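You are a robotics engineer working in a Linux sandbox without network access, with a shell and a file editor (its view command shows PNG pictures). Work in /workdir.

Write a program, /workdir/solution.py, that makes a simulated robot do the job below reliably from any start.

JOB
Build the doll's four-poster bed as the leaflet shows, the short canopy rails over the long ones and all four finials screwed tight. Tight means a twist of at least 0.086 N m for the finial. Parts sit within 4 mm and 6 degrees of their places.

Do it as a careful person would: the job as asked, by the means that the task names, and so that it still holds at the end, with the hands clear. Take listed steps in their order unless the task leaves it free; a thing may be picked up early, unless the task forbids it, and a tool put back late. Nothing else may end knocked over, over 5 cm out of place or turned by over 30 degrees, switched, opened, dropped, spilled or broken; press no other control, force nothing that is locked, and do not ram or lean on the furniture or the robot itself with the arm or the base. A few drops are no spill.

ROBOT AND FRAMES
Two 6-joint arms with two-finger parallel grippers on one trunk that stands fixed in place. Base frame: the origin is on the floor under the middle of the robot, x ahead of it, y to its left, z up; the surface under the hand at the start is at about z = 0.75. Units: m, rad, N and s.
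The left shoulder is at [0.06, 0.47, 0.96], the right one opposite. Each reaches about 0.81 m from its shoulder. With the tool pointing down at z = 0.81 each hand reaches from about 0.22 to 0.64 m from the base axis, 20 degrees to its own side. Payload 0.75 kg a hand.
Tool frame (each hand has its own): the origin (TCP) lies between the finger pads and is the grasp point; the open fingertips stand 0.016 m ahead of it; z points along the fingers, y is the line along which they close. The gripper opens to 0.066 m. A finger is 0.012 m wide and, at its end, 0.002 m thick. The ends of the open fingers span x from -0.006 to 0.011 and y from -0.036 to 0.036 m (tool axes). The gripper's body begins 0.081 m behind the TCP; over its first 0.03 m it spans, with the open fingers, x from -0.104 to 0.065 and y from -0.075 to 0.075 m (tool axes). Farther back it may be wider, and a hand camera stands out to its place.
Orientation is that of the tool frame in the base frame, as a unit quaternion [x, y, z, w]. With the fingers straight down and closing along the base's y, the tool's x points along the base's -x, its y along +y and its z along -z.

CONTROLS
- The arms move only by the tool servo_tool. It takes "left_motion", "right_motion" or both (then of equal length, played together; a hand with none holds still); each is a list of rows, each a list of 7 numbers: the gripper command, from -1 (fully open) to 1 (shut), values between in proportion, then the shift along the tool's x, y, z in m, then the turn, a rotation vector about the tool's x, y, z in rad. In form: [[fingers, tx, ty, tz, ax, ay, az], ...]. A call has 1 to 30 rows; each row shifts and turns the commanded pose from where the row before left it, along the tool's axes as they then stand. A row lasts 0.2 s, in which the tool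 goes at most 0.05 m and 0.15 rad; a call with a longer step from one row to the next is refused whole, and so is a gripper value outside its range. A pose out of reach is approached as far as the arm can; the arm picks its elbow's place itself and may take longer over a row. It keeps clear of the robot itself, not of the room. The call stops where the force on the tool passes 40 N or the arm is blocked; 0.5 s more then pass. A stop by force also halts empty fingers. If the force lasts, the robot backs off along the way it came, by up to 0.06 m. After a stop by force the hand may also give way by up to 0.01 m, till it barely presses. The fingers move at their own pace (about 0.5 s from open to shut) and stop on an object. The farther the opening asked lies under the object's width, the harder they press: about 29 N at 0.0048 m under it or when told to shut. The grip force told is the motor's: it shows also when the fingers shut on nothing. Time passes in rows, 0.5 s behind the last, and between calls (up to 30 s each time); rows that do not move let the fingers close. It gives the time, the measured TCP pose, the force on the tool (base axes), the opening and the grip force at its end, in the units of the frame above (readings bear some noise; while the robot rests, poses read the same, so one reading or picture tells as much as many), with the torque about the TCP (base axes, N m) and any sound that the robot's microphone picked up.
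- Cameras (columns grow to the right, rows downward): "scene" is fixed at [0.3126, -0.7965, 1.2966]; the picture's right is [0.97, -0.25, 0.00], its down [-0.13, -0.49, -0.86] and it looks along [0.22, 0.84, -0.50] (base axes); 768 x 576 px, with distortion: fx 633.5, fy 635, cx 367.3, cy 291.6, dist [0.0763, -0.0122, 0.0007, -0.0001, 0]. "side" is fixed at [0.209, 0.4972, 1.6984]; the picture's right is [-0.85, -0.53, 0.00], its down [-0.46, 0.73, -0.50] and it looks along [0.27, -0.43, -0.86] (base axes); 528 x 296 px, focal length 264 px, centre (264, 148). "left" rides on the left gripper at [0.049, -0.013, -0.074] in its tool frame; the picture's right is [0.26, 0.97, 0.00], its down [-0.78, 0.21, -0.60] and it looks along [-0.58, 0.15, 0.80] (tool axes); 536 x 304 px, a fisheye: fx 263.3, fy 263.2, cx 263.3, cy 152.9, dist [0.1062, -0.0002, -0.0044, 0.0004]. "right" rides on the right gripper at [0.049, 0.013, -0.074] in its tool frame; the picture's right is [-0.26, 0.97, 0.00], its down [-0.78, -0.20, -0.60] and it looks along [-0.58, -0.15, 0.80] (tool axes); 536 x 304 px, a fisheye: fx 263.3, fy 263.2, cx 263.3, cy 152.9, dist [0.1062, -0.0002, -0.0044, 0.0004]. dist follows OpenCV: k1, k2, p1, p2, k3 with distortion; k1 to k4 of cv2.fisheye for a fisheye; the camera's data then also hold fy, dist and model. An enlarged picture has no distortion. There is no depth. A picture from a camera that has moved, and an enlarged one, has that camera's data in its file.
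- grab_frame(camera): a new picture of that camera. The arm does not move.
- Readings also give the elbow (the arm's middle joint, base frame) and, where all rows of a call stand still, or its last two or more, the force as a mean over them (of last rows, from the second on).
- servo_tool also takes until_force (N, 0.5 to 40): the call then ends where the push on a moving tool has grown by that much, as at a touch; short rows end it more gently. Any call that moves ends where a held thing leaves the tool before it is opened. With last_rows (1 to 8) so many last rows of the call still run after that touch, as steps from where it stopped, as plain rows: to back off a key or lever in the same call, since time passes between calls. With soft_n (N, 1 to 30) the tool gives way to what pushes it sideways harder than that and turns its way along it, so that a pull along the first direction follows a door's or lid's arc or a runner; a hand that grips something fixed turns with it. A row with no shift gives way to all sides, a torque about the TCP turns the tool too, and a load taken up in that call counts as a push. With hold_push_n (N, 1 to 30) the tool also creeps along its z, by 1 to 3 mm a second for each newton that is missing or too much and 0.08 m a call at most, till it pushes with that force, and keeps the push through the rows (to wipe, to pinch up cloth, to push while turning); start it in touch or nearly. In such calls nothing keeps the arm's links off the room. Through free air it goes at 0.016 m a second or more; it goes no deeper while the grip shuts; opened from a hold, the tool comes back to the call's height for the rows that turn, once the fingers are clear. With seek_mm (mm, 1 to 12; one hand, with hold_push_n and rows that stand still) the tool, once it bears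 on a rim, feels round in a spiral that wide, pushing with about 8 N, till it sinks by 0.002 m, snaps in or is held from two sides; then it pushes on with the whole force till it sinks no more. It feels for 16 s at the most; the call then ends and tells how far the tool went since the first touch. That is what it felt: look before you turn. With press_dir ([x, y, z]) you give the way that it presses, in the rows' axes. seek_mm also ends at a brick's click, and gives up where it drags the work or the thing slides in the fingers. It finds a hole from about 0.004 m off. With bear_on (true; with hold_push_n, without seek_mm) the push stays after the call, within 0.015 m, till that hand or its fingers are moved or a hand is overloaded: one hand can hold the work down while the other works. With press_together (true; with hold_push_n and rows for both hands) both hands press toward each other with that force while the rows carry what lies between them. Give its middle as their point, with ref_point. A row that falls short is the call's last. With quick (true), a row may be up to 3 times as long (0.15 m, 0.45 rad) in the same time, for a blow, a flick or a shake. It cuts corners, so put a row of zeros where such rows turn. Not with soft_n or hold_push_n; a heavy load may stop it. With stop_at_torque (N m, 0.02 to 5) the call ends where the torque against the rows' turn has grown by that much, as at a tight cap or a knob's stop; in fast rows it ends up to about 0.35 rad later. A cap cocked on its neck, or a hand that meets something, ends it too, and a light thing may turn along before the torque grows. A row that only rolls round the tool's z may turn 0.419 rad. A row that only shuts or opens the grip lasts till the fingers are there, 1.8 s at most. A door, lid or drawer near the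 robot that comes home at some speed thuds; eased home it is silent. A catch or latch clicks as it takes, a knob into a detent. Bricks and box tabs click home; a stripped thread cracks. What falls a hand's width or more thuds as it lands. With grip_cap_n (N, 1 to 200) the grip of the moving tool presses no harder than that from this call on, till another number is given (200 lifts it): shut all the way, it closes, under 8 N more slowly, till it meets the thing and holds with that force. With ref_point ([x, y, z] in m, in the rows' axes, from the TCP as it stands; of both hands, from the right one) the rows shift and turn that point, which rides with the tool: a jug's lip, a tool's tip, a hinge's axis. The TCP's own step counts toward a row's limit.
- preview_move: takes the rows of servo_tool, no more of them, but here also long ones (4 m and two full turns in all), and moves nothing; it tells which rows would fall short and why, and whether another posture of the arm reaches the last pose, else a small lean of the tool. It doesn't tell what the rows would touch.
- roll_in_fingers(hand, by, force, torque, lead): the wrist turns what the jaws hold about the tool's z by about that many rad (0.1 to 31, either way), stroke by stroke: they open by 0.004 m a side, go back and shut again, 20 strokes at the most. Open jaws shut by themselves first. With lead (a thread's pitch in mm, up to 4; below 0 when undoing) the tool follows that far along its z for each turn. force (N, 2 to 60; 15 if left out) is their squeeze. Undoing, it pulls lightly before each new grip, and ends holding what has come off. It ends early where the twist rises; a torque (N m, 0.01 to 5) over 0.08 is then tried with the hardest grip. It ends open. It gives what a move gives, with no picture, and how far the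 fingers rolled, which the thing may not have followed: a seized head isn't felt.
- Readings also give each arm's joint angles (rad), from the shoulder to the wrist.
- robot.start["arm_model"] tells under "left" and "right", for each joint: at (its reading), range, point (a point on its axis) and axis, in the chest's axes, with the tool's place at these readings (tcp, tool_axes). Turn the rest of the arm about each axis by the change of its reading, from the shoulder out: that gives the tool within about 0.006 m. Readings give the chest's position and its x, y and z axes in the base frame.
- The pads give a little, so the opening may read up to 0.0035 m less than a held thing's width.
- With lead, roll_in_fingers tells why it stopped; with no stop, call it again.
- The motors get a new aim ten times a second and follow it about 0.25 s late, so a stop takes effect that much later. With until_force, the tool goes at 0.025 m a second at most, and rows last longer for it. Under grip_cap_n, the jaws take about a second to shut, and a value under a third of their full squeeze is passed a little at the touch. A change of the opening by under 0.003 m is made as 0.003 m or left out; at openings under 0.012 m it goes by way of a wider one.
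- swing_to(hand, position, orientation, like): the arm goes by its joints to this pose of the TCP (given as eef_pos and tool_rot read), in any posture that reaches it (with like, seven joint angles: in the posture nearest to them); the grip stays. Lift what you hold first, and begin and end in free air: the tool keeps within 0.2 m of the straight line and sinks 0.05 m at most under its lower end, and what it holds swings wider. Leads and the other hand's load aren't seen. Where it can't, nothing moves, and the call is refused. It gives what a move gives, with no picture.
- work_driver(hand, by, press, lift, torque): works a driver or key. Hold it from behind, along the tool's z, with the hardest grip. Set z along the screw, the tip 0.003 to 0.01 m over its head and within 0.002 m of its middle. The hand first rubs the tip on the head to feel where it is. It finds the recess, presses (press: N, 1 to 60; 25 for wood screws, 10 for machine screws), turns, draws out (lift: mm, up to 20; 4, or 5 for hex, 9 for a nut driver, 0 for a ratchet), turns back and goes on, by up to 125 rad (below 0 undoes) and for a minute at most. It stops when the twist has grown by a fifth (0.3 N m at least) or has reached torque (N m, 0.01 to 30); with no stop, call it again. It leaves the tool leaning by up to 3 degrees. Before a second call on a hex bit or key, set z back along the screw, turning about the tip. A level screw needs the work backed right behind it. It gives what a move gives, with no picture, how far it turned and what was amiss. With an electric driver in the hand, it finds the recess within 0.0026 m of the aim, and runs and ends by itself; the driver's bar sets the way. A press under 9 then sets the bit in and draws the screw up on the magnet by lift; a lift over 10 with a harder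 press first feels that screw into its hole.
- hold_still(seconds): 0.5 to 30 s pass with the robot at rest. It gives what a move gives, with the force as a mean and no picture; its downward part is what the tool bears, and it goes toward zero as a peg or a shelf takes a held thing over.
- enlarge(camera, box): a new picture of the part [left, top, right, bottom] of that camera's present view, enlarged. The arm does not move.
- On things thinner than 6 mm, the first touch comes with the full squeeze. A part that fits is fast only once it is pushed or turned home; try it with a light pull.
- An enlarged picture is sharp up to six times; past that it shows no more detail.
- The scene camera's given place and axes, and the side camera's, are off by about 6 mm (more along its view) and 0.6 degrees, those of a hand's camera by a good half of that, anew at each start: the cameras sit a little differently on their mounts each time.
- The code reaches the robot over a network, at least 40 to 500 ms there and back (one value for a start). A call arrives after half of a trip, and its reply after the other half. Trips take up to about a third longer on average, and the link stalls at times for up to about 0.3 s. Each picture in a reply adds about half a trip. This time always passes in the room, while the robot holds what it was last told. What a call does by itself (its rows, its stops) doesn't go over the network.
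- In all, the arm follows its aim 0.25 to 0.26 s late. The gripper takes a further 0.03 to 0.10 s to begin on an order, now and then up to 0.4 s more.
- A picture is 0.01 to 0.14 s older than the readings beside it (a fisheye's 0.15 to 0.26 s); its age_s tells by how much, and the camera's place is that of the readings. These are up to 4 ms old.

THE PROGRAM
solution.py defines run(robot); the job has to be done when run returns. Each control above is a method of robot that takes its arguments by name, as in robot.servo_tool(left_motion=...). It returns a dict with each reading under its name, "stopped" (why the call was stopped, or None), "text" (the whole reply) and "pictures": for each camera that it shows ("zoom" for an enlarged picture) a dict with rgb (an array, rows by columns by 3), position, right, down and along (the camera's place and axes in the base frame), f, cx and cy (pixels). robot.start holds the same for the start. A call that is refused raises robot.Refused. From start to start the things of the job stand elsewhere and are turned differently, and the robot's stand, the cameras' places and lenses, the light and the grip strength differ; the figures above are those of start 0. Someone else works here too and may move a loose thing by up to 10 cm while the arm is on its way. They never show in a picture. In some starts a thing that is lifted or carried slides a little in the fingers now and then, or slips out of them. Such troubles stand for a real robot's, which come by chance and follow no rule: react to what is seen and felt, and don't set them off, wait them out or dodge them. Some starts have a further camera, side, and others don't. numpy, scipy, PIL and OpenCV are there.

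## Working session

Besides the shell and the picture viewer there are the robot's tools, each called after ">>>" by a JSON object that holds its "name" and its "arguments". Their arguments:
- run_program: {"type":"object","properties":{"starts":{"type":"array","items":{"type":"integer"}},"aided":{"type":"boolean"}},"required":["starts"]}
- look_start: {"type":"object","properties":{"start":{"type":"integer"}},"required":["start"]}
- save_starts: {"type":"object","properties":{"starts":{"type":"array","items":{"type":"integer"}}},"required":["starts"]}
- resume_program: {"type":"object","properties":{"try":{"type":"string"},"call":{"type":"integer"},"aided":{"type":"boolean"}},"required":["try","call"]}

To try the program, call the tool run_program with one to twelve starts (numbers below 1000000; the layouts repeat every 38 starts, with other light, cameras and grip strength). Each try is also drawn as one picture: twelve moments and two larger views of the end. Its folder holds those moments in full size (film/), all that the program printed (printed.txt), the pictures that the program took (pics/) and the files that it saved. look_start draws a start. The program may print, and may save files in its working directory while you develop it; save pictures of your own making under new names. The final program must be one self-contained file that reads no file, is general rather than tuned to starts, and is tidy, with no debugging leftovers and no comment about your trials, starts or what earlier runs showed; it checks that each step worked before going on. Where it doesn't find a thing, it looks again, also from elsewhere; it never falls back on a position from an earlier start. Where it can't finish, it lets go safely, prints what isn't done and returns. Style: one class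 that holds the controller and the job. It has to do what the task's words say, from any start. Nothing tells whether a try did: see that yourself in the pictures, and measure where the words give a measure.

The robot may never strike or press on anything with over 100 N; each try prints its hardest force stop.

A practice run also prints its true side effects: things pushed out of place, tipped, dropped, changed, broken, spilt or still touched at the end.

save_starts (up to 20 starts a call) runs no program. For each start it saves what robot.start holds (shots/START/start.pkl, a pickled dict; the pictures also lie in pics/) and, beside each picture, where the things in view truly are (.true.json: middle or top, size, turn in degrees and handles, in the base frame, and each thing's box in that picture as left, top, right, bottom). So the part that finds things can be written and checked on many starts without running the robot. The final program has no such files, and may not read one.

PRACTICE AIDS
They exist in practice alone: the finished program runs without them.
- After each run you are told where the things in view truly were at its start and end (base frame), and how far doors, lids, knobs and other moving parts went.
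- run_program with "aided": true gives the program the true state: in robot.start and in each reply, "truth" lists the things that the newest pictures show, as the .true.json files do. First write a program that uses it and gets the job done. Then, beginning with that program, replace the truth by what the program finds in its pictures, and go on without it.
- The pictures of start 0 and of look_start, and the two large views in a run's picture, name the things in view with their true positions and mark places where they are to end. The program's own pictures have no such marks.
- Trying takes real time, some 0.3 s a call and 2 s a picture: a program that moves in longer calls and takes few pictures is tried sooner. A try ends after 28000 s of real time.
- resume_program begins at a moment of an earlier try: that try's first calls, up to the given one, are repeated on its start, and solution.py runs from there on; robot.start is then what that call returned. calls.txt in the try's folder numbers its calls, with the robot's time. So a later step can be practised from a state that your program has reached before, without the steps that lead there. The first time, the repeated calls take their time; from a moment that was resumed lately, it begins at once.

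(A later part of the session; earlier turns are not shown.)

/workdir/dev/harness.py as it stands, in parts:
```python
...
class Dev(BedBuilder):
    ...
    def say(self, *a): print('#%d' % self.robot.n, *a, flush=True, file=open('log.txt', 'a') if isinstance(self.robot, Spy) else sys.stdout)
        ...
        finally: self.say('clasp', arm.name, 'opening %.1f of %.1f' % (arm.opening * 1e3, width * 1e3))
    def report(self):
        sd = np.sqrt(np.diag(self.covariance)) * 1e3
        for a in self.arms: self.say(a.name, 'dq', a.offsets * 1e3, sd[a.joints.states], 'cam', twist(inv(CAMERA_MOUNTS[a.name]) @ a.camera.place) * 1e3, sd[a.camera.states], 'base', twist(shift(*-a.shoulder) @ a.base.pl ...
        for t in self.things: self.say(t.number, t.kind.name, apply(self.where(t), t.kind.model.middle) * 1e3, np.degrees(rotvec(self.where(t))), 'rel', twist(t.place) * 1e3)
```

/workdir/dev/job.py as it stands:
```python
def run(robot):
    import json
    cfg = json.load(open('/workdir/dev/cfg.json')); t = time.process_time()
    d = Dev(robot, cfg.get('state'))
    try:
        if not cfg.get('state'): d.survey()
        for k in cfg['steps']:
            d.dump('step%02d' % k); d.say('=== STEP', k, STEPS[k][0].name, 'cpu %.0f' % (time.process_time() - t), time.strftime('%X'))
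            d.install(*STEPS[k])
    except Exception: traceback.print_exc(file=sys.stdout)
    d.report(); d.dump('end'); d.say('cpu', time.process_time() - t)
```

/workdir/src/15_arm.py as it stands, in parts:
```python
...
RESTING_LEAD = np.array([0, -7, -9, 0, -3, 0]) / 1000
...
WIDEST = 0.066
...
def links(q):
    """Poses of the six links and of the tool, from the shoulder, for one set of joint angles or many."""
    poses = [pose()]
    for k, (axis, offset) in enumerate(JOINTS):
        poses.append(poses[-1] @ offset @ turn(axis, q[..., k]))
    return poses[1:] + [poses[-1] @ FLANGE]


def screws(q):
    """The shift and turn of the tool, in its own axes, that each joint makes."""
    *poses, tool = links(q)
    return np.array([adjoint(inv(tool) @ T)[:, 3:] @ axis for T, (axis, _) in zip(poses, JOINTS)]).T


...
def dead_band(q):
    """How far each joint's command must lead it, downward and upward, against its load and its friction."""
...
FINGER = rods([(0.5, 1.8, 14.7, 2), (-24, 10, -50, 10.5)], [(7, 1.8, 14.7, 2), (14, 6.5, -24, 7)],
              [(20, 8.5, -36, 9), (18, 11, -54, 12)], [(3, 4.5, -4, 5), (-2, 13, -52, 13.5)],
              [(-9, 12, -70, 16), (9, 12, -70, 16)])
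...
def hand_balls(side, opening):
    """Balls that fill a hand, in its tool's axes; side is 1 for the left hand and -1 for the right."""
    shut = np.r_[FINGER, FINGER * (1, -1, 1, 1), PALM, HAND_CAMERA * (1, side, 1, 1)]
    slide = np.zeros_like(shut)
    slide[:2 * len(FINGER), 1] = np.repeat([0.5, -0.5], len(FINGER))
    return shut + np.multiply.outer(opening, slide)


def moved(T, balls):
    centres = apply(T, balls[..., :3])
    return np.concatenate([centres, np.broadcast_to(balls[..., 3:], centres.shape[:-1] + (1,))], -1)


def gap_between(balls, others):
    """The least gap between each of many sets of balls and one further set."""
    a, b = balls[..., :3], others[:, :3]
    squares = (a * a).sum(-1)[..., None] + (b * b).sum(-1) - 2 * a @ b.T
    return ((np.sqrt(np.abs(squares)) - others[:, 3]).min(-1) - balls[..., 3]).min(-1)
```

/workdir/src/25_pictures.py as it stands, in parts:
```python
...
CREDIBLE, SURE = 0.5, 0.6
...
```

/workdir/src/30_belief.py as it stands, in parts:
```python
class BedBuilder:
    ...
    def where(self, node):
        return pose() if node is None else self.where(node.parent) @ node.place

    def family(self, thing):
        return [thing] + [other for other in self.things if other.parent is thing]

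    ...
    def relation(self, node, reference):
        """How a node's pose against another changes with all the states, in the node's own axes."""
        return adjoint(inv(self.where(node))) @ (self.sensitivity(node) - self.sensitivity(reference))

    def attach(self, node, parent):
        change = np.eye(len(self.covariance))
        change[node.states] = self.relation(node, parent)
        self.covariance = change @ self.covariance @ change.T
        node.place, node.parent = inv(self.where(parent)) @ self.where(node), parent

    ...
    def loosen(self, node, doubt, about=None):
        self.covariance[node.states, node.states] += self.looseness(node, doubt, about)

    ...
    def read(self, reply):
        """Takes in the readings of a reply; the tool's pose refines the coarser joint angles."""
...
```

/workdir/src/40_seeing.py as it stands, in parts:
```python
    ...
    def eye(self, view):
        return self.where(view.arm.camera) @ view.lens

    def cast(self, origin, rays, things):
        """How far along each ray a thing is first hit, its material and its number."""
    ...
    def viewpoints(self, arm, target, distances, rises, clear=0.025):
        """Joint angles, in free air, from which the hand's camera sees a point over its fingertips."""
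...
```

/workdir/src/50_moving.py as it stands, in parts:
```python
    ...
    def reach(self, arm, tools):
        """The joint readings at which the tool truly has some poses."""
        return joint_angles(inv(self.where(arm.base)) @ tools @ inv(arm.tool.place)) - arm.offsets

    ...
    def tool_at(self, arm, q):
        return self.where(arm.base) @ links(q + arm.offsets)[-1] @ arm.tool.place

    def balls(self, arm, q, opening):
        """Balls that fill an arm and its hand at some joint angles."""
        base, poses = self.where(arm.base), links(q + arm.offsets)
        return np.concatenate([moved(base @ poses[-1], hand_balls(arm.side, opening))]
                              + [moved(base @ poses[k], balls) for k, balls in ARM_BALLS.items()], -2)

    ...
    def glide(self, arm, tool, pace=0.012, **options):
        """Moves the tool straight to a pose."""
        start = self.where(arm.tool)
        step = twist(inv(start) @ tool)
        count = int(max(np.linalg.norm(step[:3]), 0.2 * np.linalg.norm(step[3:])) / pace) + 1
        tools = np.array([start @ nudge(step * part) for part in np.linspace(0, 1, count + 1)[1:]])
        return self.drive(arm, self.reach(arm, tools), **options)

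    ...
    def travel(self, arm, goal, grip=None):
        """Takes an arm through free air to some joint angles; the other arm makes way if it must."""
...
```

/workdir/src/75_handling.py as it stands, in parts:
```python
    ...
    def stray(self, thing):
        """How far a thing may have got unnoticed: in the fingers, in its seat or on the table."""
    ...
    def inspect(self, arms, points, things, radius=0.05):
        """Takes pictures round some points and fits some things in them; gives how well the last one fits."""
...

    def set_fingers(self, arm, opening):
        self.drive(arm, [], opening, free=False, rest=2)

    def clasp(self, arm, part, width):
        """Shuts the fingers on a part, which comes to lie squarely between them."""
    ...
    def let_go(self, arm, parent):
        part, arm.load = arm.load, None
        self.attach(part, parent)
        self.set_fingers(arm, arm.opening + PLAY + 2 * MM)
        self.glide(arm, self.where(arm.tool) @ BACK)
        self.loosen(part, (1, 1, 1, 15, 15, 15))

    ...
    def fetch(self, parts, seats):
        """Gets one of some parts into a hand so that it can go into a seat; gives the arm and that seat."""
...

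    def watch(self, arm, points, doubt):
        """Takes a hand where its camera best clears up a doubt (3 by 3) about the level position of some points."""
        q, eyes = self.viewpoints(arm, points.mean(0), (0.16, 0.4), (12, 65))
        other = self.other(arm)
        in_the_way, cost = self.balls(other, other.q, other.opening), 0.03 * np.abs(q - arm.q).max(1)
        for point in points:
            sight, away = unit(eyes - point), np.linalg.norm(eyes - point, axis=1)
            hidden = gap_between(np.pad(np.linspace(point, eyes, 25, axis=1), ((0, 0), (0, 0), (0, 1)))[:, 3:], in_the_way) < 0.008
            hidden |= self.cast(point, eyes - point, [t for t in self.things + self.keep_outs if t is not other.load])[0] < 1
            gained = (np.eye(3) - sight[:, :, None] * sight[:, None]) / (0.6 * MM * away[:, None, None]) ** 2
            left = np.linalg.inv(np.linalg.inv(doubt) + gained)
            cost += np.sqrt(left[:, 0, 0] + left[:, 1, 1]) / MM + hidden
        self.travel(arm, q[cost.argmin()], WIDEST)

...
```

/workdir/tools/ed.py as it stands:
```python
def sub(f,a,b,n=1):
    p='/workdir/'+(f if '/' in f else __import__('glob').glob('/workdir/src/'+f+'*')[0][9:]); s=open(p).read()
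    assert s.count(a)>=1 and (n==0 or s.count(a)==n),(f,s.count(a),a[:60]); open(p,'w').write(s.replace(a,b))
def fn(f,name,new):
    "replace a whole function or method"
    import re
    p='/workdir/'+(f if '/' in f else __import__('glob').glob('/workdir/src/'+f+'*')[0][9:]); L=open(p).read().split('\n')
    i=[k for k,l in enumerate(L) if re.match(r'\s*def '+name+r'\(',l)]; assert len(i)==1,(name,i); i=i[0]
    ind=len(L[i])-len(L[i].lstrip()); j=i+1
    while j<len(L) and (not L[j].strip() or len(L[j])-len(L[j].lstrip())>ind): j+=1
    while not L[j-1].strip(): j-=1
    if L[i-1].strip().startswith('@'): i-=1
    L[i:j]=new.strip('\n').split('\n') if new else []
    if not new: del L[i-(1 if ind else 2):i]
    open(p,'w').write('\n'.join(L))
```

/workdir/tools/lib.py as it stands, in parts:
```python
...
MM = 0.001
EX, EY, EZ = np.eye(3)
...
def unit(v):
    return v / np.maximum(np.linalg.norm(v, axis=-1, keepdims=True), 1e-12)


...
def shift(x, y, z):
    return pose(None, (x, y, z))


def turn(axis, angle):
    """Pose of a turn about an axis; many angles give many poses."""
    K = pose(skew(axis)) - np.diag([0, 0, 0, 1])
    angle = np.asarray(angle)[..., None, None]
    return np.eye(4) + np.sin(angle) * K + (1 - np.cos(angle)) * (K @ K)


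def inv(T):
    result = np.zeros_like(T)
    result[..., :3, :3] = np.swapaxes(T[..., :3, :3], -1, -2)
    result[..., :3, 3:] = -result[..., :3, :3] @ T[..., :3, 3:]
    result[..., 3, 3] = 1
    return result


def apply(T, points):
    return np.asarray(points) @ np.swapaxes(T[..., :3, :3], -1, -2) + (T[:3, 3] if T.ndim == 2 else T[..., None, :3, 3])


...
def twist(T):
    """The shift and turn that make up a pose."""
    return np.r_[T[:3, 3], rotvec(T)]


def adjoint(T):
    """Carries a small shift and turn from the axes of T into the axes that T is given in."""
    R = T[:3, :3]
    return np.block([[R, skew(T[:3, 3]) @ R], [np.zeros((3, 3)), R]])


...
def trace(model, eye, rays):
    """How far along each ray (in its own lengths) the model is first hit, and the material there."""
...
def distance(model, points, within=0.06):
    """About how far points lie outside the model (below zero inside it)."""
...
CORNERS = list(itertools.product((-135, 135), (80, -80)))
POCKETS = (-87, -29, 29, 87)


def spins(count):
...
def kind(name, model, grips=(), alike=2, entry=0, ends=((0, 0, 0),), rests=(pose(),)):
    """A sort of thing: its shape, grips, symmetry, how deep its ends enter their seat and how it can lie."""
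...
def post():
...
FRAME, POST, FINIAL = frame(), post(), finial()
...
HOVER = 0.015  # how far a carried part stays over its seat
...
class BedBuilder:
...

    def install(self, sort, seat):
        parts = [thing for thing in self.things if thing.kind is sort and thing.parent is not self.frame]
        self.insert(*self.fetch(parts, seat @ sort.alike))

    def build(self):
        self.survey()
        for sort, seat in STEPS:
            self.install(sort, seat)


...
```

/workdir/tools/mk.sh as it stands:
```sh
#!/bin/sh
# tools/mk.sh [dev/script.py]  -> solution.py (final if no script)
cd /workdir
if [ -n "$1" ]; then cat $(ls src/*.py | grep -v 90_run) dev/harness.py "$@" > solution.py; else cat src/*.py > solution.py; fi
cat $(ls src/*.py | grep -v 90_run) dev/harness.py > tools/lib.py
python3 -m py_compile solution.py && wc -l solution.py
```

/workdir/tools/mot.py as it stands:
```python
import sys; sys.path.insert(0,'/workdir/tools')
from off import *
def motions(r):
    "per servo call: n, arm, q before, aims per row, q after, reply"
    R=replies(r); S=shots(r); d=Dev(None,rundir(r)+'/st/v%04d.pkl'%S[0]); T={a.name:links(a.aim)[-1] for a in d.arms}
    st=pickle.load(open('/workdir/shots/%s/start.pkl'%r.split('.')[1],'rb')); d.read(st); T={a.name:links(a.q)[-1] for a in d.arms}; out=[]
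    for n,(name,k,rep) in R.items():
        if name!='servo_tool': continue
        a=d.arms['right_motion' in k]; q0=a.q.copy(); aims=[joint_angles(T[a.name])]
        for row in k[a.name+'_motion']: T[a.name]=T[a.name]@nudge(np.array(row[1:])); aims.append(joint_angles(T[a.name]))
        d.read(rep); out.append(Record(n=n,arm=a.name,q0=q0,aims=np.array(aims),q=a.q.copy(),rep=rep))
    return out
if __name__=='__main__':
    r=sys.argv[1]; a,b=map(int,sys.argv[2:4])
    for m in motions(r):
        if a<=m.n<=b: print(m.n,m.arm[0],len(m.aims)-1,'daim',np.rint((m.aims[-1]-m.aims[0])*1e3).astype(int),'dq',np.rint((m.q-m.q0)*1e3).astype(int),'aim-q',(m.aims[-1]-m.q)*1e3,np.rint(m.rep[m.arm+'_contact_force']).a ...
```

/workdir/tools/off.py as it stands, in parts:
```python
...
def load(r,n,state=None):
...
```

```bash
cd /workdir && cat > tmp/e2.py <<'EOF'
import sys; sys.path.insert(0,'/workdir/tools')
from ed import *
s=open('/workdir/src/75_handling.py').read()
i=s.index("\n    def watch(")
open('/workdir/src/75_handling.py','w').write(s[:i])
open('/workdir/src/76_fitting.py','w').write('''
    # ------------------------------------------------------------ fitting parts

    def supports(self, sort, seat):
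        """What takes each end of a part in a seat: the frame, or the post that stands there."""
        posts = [thing for thing in self.family(self.frame) if thing.kind is POST and seat[2, 3] > STUD[2]]
        return [min(posts, key=lambda post: np.linalg.norm(post.place[:2, 3] - end[:2]), default=self.frame)
                for end in apply(seat, sort.ends)]

    def lean(self, sort, seat):
        """How far the studs for a part's ends stand to the side of their places."""
        return np.array([(apply(support.place, STUD) - end) * (1, 1, 0) * (support.kind is POST)
                         for support, end in zip(self.supports(sort, seat), apply(seat, sort.ends))])

    def offset(self, part, seat):
        """Where a part's ends are against what takes them, in the frame's axes."""
        ends = apply(inv(self.where(self.frame)) @ self.where(part), part.kind.ends)
        return ends - apply(seat, part.kind.ends) - self.lean(part.kind, seat)

    def over(self, part, seat, height, aside=0):
        """The pose of the tool that holds a part at a height over its seat, its ends so far aside."""
        moves, levers = self.lean(part.kind, seat) + aside, part.kind.ends @ seat[:3, :3].T
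        yaw = np.cross(levers, moves)[:, 2].sum() / ((levers ** 2).sum() + 1e-9)
        return self.where(self.frame) @ shift(*moves.mean(0) + height * EZ) @ seat @ turn(EZ, yaw) @ inv(part.place)

    def doubt_of_ends(self, part, seat):
        rates = [self.where(part)[:3, :3] @ adjoint(shift(*-end))[:3] @ self.relation(part, support)
                 for end, support in zip(part.kind.ends, self.supports(part.kind, seat))]
        return np.mean([r @ self.covariance @ r.T for r in rates], 0)

    def watch(self, arm, points, doubt):
        """Takes a hand where its camera best clears up a doubt (3 by 3) about the level position of some points."""
        q, eyes = self.viewpoints(arm, points.mean(0), (0.16, 0.4), (12, 65))
        other = self.other(arm)
        in_the_way, cost = self.balls(other, other.q, other.opening), 0.03 * np.abs(q - arm.q).max(1)
        screens = [thing for thing in self.things + self.keep_outs if thing is not other.load]
        for point in points:
            sight, away = unit(eyes - point), np.linalg.norm(eyes - point, axis=1)
            line = np.pad(np.linspace(point, eyes, 25, axis=1), ((0, 0), (0, 0), (0, 1)))[:, 3:]
            hidden = (gap_between(line, in_the_way) < 0.008) | (self.cast(point, eyes - point, screens)[0] < 1)
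            hidden |= gap_between(moved(inv(self.tool_at(arm, q)), line), hand_balls(arm.side, WIDEST)[:2 * len(FINGER)]) < 0.006
            gained = (np.eye(3) - sight[:, :, None] * sight[:, None]) / (0.6 * MM * away[:, None, None]) ** 2
            left = np.linalg.inv(np.linalg.inv(doubt) + gained)
            cost += np.sqrt(left[:, 0, 0] + left[:, 1, 1]) / MM + hidden
        if len(q):
            self.travel(arm, q[cost.argmin()], WIDEST)

    def sight(self, arms, part):
        """Looks at a part's ends and at the bed round them; gives how well the part fits."""
        ends = apply(self.where(part), part.kind.ends)
        near = [thing for thing in self.family(self.frame)[1:]
                if thing is not part and distance(thing.kind.model, apply(inv(self.where(thing)), ends)).min() < 0.03]
        return self.inspect(arms, ends, [self.frame, *near, part])

    def jostled(self, part, seat):
        """Allows for what a touch between a part and its seat may have moved."""
        self.loosen(self.frame, (0.2, 0.2, 0, 0, 0, 1))
        for thing in [part] + [support for support in self.supports(part.kind, seat) if support.kind is POST]:
            self.covariance[thing.states, thing.states] += 0.001 * self.stray(thing)

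    def line_up(self, arm, seat):
        """Gauges a held part against its seat with both cameras, from a further side if need be."""
        part = arm.load
        points = apply(self.where(self.frame) @ shift(0, 0, part.kind.entry + 0.006) @ seat, part.kind.ends)
        for _ in range(3):
            self.watch(self.other(arm), points, self.doubt_of_ends(part, seat))
            if (self.sight([self.other(arm), arm], part) or 1) < CREDIBLE:
                raise RuntimeError(f'the {part.kind.name} does not show in the fingers')
            if np.trace(self.doubt_of_ends(part, seat)[:2, :2]) < (0.45 * MM) ** 2:
                break

    def lower(self, arm, seat, height, aside=0):
        """Lowers a held part toward a height over its seat; gives where its ends have got to."""
        part = arm.load
        self.glide(arm, self.over(part, seat, height, aside), pace=0.002, free=False)
        self.jostled(part, seat)
        if (self.sight([self.other(arm)], part) or 0) < 0.7:
            self.sight(self.arms, part)
        return self.offset(part, seat)

    def insert(self, arm, seat):
        """Lowers a held part into its seat; where it lands on the rim, it is lifted and lowered again."""
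        part, entry, drift = arm.load, arm.load.kind.entry, 0
        self.travel(arm, self.reach(arm, self.over(part, seat, entry + HOVER)))
        self.jostled(part, seat)
        self.sight([arm], part)
        for attempt in range(20):
            if attempt % 5 == 0 or np.trace(self.doubt_of_ends(part, seat)[:2, :2]) > (0.6 * MM) ** 2:
                self.line_up(arm, seat)
            self.glide(arm, self.over(part, seat, entry + 0.005), pace=0.003)
            offset = self.lower(arm, seat, entry - 0.005, -drift)
            for height in (-0.003, -0.006, -0.01) if offset[:, 2].max() < entry - 0.0016 else ():
                if self.lower(arm, seat, height)[:, 2].max() < 0.0012:
                    return
            drift = 0.8 * drift + 0.35 * np.clip(offset, -0.004, 0.004) * (1, 1, 0)
            self.glide(arm, self.over(part, seat, entry + 0.012), pace=0.004)
        raise RuntimeError(f'the {part.kind.name} does not go into its place')
''')
sub('20',"POCKETS = (-87, -29, 29, 87)\n","POCKETS = (-87, -29, 29, 87)\nSTUD = np.array([0, 0, 189 * MM])  # the top of a post\n")
sub('75','''        part, arm.load = arm.load, None
        self.attach(part, parent)
''','''        self.ease(arm)
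        part, arm.load = arm.load, None
        self.attach(part, parent)
''')
fn('50','drive','''
    def command(self, arm, aims, grip=None, **options):
        """Sends an arm's command through some joint angles, in rows that are short enough."""
        arm.grip, path = arm.grip if grip is None else grip, [arm.aim]
        for aim in aims:
            step = screws(aim) @ (aim - path[-1])
            pieces = int(max(np.linalg.norm(step[:3]) / 0.046, np.linalg.norm(step[3:]) / 0.138)) + 1
            path.extend(np.linspace(path[-1], aim, pieces + 1)[1:])
        tools = links(np.array(path))[-1]
        rows = [[float(1 - 2 * arm.grip / WIDEST), *twist(step).tolist()] for step in inv(tools[:-1]) @ tools[1:]]
        for first in range(0, len(rows), 30):
            reply = self.read(self.robot.servo_tool(**{f'{arm.name}_motion': rows[first:first + 30]}, **options))
            if reply['stopped'] or 'out of reach' in reply['text']:
                arm.aim = arm.q + RESTING_LEAD
                raise RuntimeError(f'the {arm.name} arm fell short: {reply["stopped"] or "out of reach"}')
        arm.aim = path[-1]
        return reply

    def drive(self, arm, path, grip=None, free=True, rest=1, **options):
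        """Takes the joints through a path, with the command leading them by their load and friction."""
        lead, anchor, aims = np.clip(arm.aim - arm.q, *dead_band(arm.q)), arm.q, []
        for q in path:
            moves = np.abs(q - anchor) > (0.0004, 0.0008, 0.0008, 0.002, 0.002, 0.002)
            lead = np.where(moves, np.where(q < anchor, *dead_band(q)), lead)
            anchor = np.where(moves, q, anchor)
            aims.append(anchor + lead)
        reply = self.command(arm, aims + aims[-1:] * rest, grip, **options)
        if free:
            arm.aim = arm.aim + 0.3 * (arm.q - anchor)
        return reply

    def ease(self, arm):
        """Takes the push off whatever an arm bears on."""
        self.command(arm, [arm.q + dead_band(arm.q).mean(0)])
''')
fn('75','set_fingers','''
    def set_fingers(self, arm, opening):
        self.command(arm, [arm.aim] * 2, opening)
''')
fn('80','install','''
    def install(self, sort, seat):
        parts = [thing for thing in self.things if thing.kind is sort and thing.parent is not self.frame]
        arm, seat = self.fetch(parts, seat @ sort.alike)
        part = arm.load
        self.insert(arm, seat)
        self.let_go(arm, self.frame)
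        self.sight(self.arms, part)
''')
sub('dev/harness.py','''    def report(self):''','''    def lower(self, arm, seat, height, aside=0):
        part = arm.load; before = self.offset(part, seat).ravel() * 1e3; o = super().lower(arm, seat, height, aside)
        self.say('lower %.0f' % (height * 1e3), before, '->', o.ravel() * 1e3, 'sd', np.sqrt(np.diag(self.doubt_of_ends(part, seat))) * 1e4, 'aside', np.ravel(aside) * 1e3); return o
    def install(self, sort, seat):
        super().install(sort, seat)
        part = min((t for t in self.family(self.frame) if t.kind is sort), key=lambda t: np.linalg.norm(t.place[:3, 3] - seat[:3, 3]))
        self.say('DONE', min((twist(inv(s) @ part.place) for s in seat @ sort.alike), key=np.linalg.norm) * 1e3)
    def report(self):''')
EOF
python3 tmp/e2.py && tools/mk.sh dev/job.py && python3 - <<'EOF'
import sys; sys.path.insert(0,'/workdir/tools')
from mot import *
M=motions('11.9'); E=[]
for m in M:
    if len(m.aims)>3:
        d=m.aims[-1]-m.aims[-4]; b=dead_band(m.q); lead=m.aims[-1]+RESTING_LEAD-m.q
        E.append(np.where(np.abs(m.q-m.q0)>0.01,np.where(d>0,lead-b[1],lead-b[0]),np.nan))
E=np.array(E)*1e3; print(np.nanmedian(E,0), np.nanmedian(np.abs(E),0)*1.48)
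t=time.time(); [dead_band(m.q) for m in M]; print((time.time()-t)/len(M))
EOF
```

```text
1593 solution.py
[-0.3  2.2 -0.8  1.7 -5.5 -0.8] [ 3.6  5.   9.3 13.9  8.2  7.8]
0.00031922981802341157
```

```bash
cd /workdir && sed -i 's/T={a.name:links(a.q)\[-1\] for a in d.arms}; out/T={a.name:links(a.q+RESTING_LEAD)[-1] for a in d.arms}; out/' tools/mot.py && cat > tools/band.py <<'EOF'
import sys; sys.path.insert(0,'/workdir/tools')
from mot import *
for r in sys.argv[1:]:
    E=[]
    for m in motions(r):
        q=m.q0.copy()
        for a in m.aims[1:]:
            b=dead_band(a); q=np.clip(q,a-b[1],a-b[0])
        if len(m.aims)>3: E.append(np.where(np.abs(m.q-m.q0)>0.005,m.q-q,np.nan))
    E=np.array(E)*1e3; print(r,np.nanmedian(E,0), np.nanmedian(np.abs(E),0)*1.48)
EOF
python3 tools/band.py 11.9 11.0
```

```text
11.9 [ 0.8 -6.1  6.9  0.8  0.3 -0.6] [ 3.9  9.  11.   5.4  6.9  4.8]
11.0 [ 0.3 -6.4 12.  -0.6 -1.2  1.9] [ 4.1 10.7 17.9  4.4  6.6  8.1]
```

```bash
cd /workdir && ls -lt tmp | head -20; grep -l "7.5" tmp/*.py /tmp/*.py 2>/dev/null; ls -t /tmp/bash_jobs.*/ | head -30 | wc -l; sed -i 's/a.q+RESTING_LEAD/a.q+LEAD0/; s/^def motions(r):/def motions(r,LEAD0=0):/' tools/mot.py; python3 tools/band.py 11.9 11.0; sed -i 's/motions(r)/motions(r,-RESTING_LEAD)/' tools/band.py;  python3 tools/band.py 11.9 11.0
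```

```text
total 131412
-rw-r--r-- 1 agent agent      9780 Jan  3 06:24 e2.py
-rw-r--r-- 1 agent agent       524 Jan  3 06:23 t1.py
-rw-r--r-- 1 agent agent      7215 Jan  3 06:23 e1.py
-rw-r--r-- 1 agent agent   2616188 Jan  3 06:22 a.png
-rw-r--r-- 1 agent agent       518 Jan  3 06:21 t2.py
-rw-r--r-- 1 agent agent      1781 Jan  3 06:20 t5.py
-rw-r--r-- 1 agent agent   1922981 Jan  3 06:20 mot2.pkl
-rw-r--r-- 1 agent agent      3095 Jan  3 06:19 t4.py
-rw-r--r-- 1 agent agent   1892514 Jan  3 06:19 mot.pkl
-rw-r--r-- 1 agent agent      1321 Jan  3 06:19 t3.py
-rw-r--r-- 1 agent agent      6826 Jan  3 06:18 ba.txt
drwxr-xr-x 5 agent agent      4096 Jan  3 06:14 off
-rw-r--r-- 1 agent agent      1009 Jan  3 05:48 d1.txt
-rw-r--r-- 1 agent agent      1052 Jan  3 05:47 d2.txt
-rw-r--r-- 1 agent agent      2488 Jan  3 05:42 o2.txt
-rw-r--r-- 1 agent agent      2851 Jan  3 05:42 o1.txt
-rw-r--r-- 1 agent agent       631 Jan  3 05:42 t.py
-rw-r--r-- 1 agent agent      2038 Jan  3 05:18 surv.py
-rw-r--r-- 1 agent agent      3672 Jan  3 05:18 cal3.pkl
tmp/e1.py
tmp/t5.py
1
11.9 [ 0.5 -9.1 -8.2 -1.6  2.5  1.1] [ 3.7 13.5 12.4 13.1  6.   7.7]
11.0 [ 1.  -9.1 -3.   2.1  1.8  1.5] [ 3.8 13.6  9.7 11.   7.   7.5]
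11.9 [  0.2 -12.2 -22.6  -2.3   5.4   2.3] [ 4.5 18.3 33.4 25.8 13.  13. ]
11.0 [  1.1 -11.2 -20.7   6.5   4.3   2.2] [ 4.7 17.5 31.6 21.2 12.3 11.1]
```

```bash
cd /workdir && cat tmp/t3.py tmp/t4.py tmp/t5.py tmp/t2.py
```

```text
import sys; sys.path.insert(0,'/workdir/tools')
from mot import *
from plot import *
import re
from scipy.optimize import least_squares
from ba import torque
P=[]; ALL=[]
for r in ('11.0','11.9'):
  M=motions(r); bad={int(m[1]) for l in open(rundir(r)+'/log.txt') if (m:=re.match(r'#(\d+) (down|home)',l))}
  for arm in ('left','right'):
    L=[m for m in M if m.arm==arm and m.n not in bad and np.abs(m.aims[-1]-m.aims[0]).max()>1e-4 and m.n<470]
    T=np.array([links(m.aims[-1])[-1] for m in L]); q=np.array([m.q for m in L]); s=np.array([np.sign(m.aims[-1]-m.aims[-min(5,len(m.aims))]) for m in L])
    lead=np.array([np.where(x<0,*dead_band(y)) for x,y in zip(s,q)]); C=links([m for m in M if m.arm==arm][0].q0)[-1]; C=shift(*C[:3,3])
    f=lambda x: joint_angles(C@nudge(x/1e3)@inv(C)@T)-q
    x=least_squares(lambda x:((f(x)-lead)*1e3/[2,10,10,3,4,4]).ravel(),np.zeros(6),loss='soft_l1').x; print(r,arm,x,len(L))
    e=f(x)*1e3; n=np.array([m.n for m in L])
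    for m in L: m.aims=joint_angles(C@nudge(x/1e3)@inv(C)@links(m.aims)[-1]); m.r=r
    ALL+=L
    if (r,arm) in (('11.0','left'),('11.9','right')):
      for j in range(6): P.append(panel([(n[s[:,j]==k],e[s[:,j]==k,j]) for k in (-1,1)],'%s %s j%d'%(r,arm,j),lines=False))
save(P,'/workdir/tmp/a.png',3); pickle.dump(ALL,open('/workdir/tmp/mot.pkl','wb'))
import sys; sys.path.insert(0,'/workdir/tools')
from mot import *
from plot import *
from scipy.optimize import least_squares
np.set_printoptions(precision=2)
A=pickle.load(open('/workdir/tmp/mot.pkl','rb'))
def tq(q):
    *P,tool=links(q); out=[]
    for k,c in [(1,apply(P[1],[.02,0,.2])),(2,apply(P[2],[.17,0,0])),(5,apply(tool,[0,0,-.115])),(5,apply(tool,[-.02,0,-.115]))]:
        out.append([9.81*np.cross(c-P[j][:3,3],-EZ)@(P[j][:3,:3]@JOINTS[j][0])*(k>=j) for j in range(6)])
    o=np.array(out); return .8*o[0]+.75*o[1]+.75*o[2],o[3]-o[2]
G=np.array([tq(m.q) for m in A]); grp=np.array([(m.r=='11.9')*2+(m.arm=='right') for m in A])
T=np.array([links(m.aims[-1])[-1] for m in A]); q=np.array([m.q for m in A])
def state(m):
    "sign of the last motion, 0 if it is unclear"
    s=np.zeros(6)
    for j in range(6):
        a=m.aims[:,j]; w=[8,60,25,12,12,12][j]*1e-3
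        for k in range(len(a)-1,-1,-1):
            if abs(a[-1]-a[k])>w:
                d=np.sign(a[-1]-a[k]); s[j]=d if (d*(a[-1]-a[k:])).min()>-1e-4 else 0; break
    return s
s=np.array([state(m) for m in A]); C=[shift(.24,-.33*x,.09) for x in (1,-1,1,-1)]
def err(x): return (joint_angles(np.array([C[g]@nudge(x[6*g:6*g+6]/1e3)@inv(C[g]) for g in range(4)])[grp]@T)-q)*1e3
def res(x):
    a,b,c=x[24:42].reshape(3,6); t=G[:,0]+x[42]*G[:,1]
    return (err(x)-a*t-s*(b+c*np.abs(t)))*(s!=0)
x=least_squares(lambda x:np.r_[(res(x)/[1,2,2,1.5,1.5,1.5]).ravel(),x*.01],np.r_[np.zeros(42),.5],loss='soft_l1').x
print(x[:24].reshape(4,6)); print(x[24:42].reshape(3,6),x[42]); R=res(x); print([round(1.48*np.median(np.abs(R[s[:,j]!=0,j])),2) for j in range(6)])
e=err(x); t=G[:,0]+x[42]*G[:,1]; t[:,0]=q[:,0]
P=[panel([(t[s[:,j]==k,j],e[s[:,j]==k,j]) for k in (-1,1)],'j%d'%j,lines=False) for j in range(6)]
P+=[panel([(q[s[:,j]==k,j],R[s[:,j]==k,j]) for k in (-1,1)],'res j%d vs q'%j,lines=False) for j in range(6)]
save(P,'/workdir/tmp/a.png',3)
for m,g,r in zip(A,grp,R): m.aims=joint_angles(C[g]@nudge(x[6*g:6*g+6]/1e3)@inv(C[g])@links(m.aims)[-1]); m.res=r
pickle.dump(A,open('/workdir/tmp/mot2.pkl','wb'))
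a,b,c=x[24:42].reshape(3,6); c[5]=0; b[5]=3.3
def band(q):
    g=tq(q); t=g[0]+x[42]*g[1]; return a*t-(b+c*abs(t)),a*t+(b+c*abs(t))
X=[];S=[];Z=[]
for m in A:
    p=m.q0.copy()
    for aim in m.aims: lo,hi=band(aim); p=np.clip(p,aim-hi/1e3,aim-lo/1e3)
    R=links(m.q)[-1][:3,:3]; W=block_diag(R,R)@screws(m.q); X.append(W@(m.q-p)*1e3); S.append(W@(m.aims[-1]-m.aims[-3:][0])*1e3); Z.append(W@(m.aims[-1]-m.aims[0])*1e3)
X,S,Z=map(np.array,(X,S,Z)); size=np.linalg.norm(Z[:,:3],axis=1)
for lo,hi in ((0,5),(5,12),(12,25),(25,50),(50,100),(100,9999)):
    k=(size>lo)&(size<hi); print(lo,hi,k.sum(),1.48*np.median(np.abs(X[k]),0),'diff',1.48*np.median(np.abs((X-np.roll(X,1,0))[k]),0))
print('auto',[np.corrcoef(X[1:,j],X[:-1,j])[0,1].round(2) for j in range(6)]); print('last',[np.corrcoef(X[:,j],np.tanh(S[:,j]/5))[0,1].round(2) for j in range(6)]); print(np.corrcoef(X.T))
save([panel([(np.arange(len(X)),np.sort(np.clip(X[:,j],-20,20)))],str(j),lines=False) for j in (0,1,2,3,4,5)],'/workdir/tmp/a.png',3)
import sys; sys.path.insert(0,'/workdir/tools')
from mot import *
import re
from scipy.optimize import least_squares
np.set_printoptions(precision=2)
D=[]
for r in ('11.0','11.9'):
  M=motions(r); bad={int(m[1]) for l in open(rundir(r)+'/log.txt') if (m:=re.match(r'#(\d+) (down|home)',l))}
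  for arm in ('left','right'):
    L=[m for m in M if m.arm==arm and m.n not in bad and np.abs(m.aims[-1]-m.aims[0]).max()>1e-4 and m.n<470]
    for m in L: m.T=links(m.aims[-8:])[-1]; m.J=screws(m.q); m.R=links(m.q)[-1][:3,:3]; m.size=np.abs(m.aims[-1]-m.aims[0]).max()
    D.append(L)
def grav(q):
    *P,tool=links(q); hand=apply(tool,[0,0,-.115]); fore=apply(P[2],[.17,0,0]); up=apply(P[1],[.02,0,.2])
    return np.array([sum(7.5*np.cross(c-P[j][:3,3],-EZ)@(P[j][:3,:3]@JOINTS[j][0]) for k,c in ((1,up),(2,fore),(5,hand)) if k>=j) for j in range(6)])
for L in D:
    for m in L: m.t=grav(m.q)
def run(x,gp,gr):
    a,b=x[:12].reshape(2,6); c=np.r_[0,x[12],0,0,0,0]; out=[]
    for L in D:
        E=np.eye(4)
        for m in L:
            aims=joint_angles(E@m.T); p=m.q0 if len(m.aims)<=8 else aims[0]; w=b+c*abs(m.t)
            for aim in aims: p=np.clip(p,aim-(a*m.t+w)/1e3,aim-(a*m.t-w)/1e3)
            e=m.J@(m.q-p); out.append(np.r_[m.R@e[:3],m.R@e[3:]]*1e3)
            T=E@m.T[-1]; E=T@nudge(e*np.repeat([gp,gr],3))@inv(m.T[-1])
    return np.array(out)
x=np.array([0,-3.49,-1.51,-10.1,-5.46,0,2.68,10.36,7.3,2.8,4,3.3,1.41]); small=np.array([m.size<.3 for L in D for m in L])
x=least_squares(lambda y:np.r_[(run(y,.3,.1)/[.6,.6,1,3,3,3]).ravel(),(y-x)*.1],x,loss='soft_l1',max_nfev=8).x; print(x)
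for gp,gr in ((0,0),(.1,.05),(.2,.1),(.3,.1),(.3,.3),(.4,.1),(.5,.1),(.7,.7)):
    o=run(x,gp,gr); print(gp,gr,np.sqrt((o[small]**2).mean(0)),np.sqrt((o[~small]**2).mean(0)))
import sys; sys.path.insert(0,'/workdir/tools')
from off import *
for n in (490,491,498,499,502,503):
    d,v=load('11.0',n); d.observe(v,d.frame)
    for k in (26,24):
        t=d.nodes[k]; seat=min((s@a for sort,s in STEPS if sort is POST for a in POST.alike),key=lambda s:np.abs(s-t.place).sum())
        d.reset(t,d.frame,seat,0); d.loosen(t,(.3,.3,.5,25,25,25),d.where(t)@shift(0,0,.01))
        if d.observe(v,t): print('    top',(apply(t.place,[0,0,.189])-apply(seat,[0,0,.189]))*1e3)
mont([490,491,503],3,640)
```

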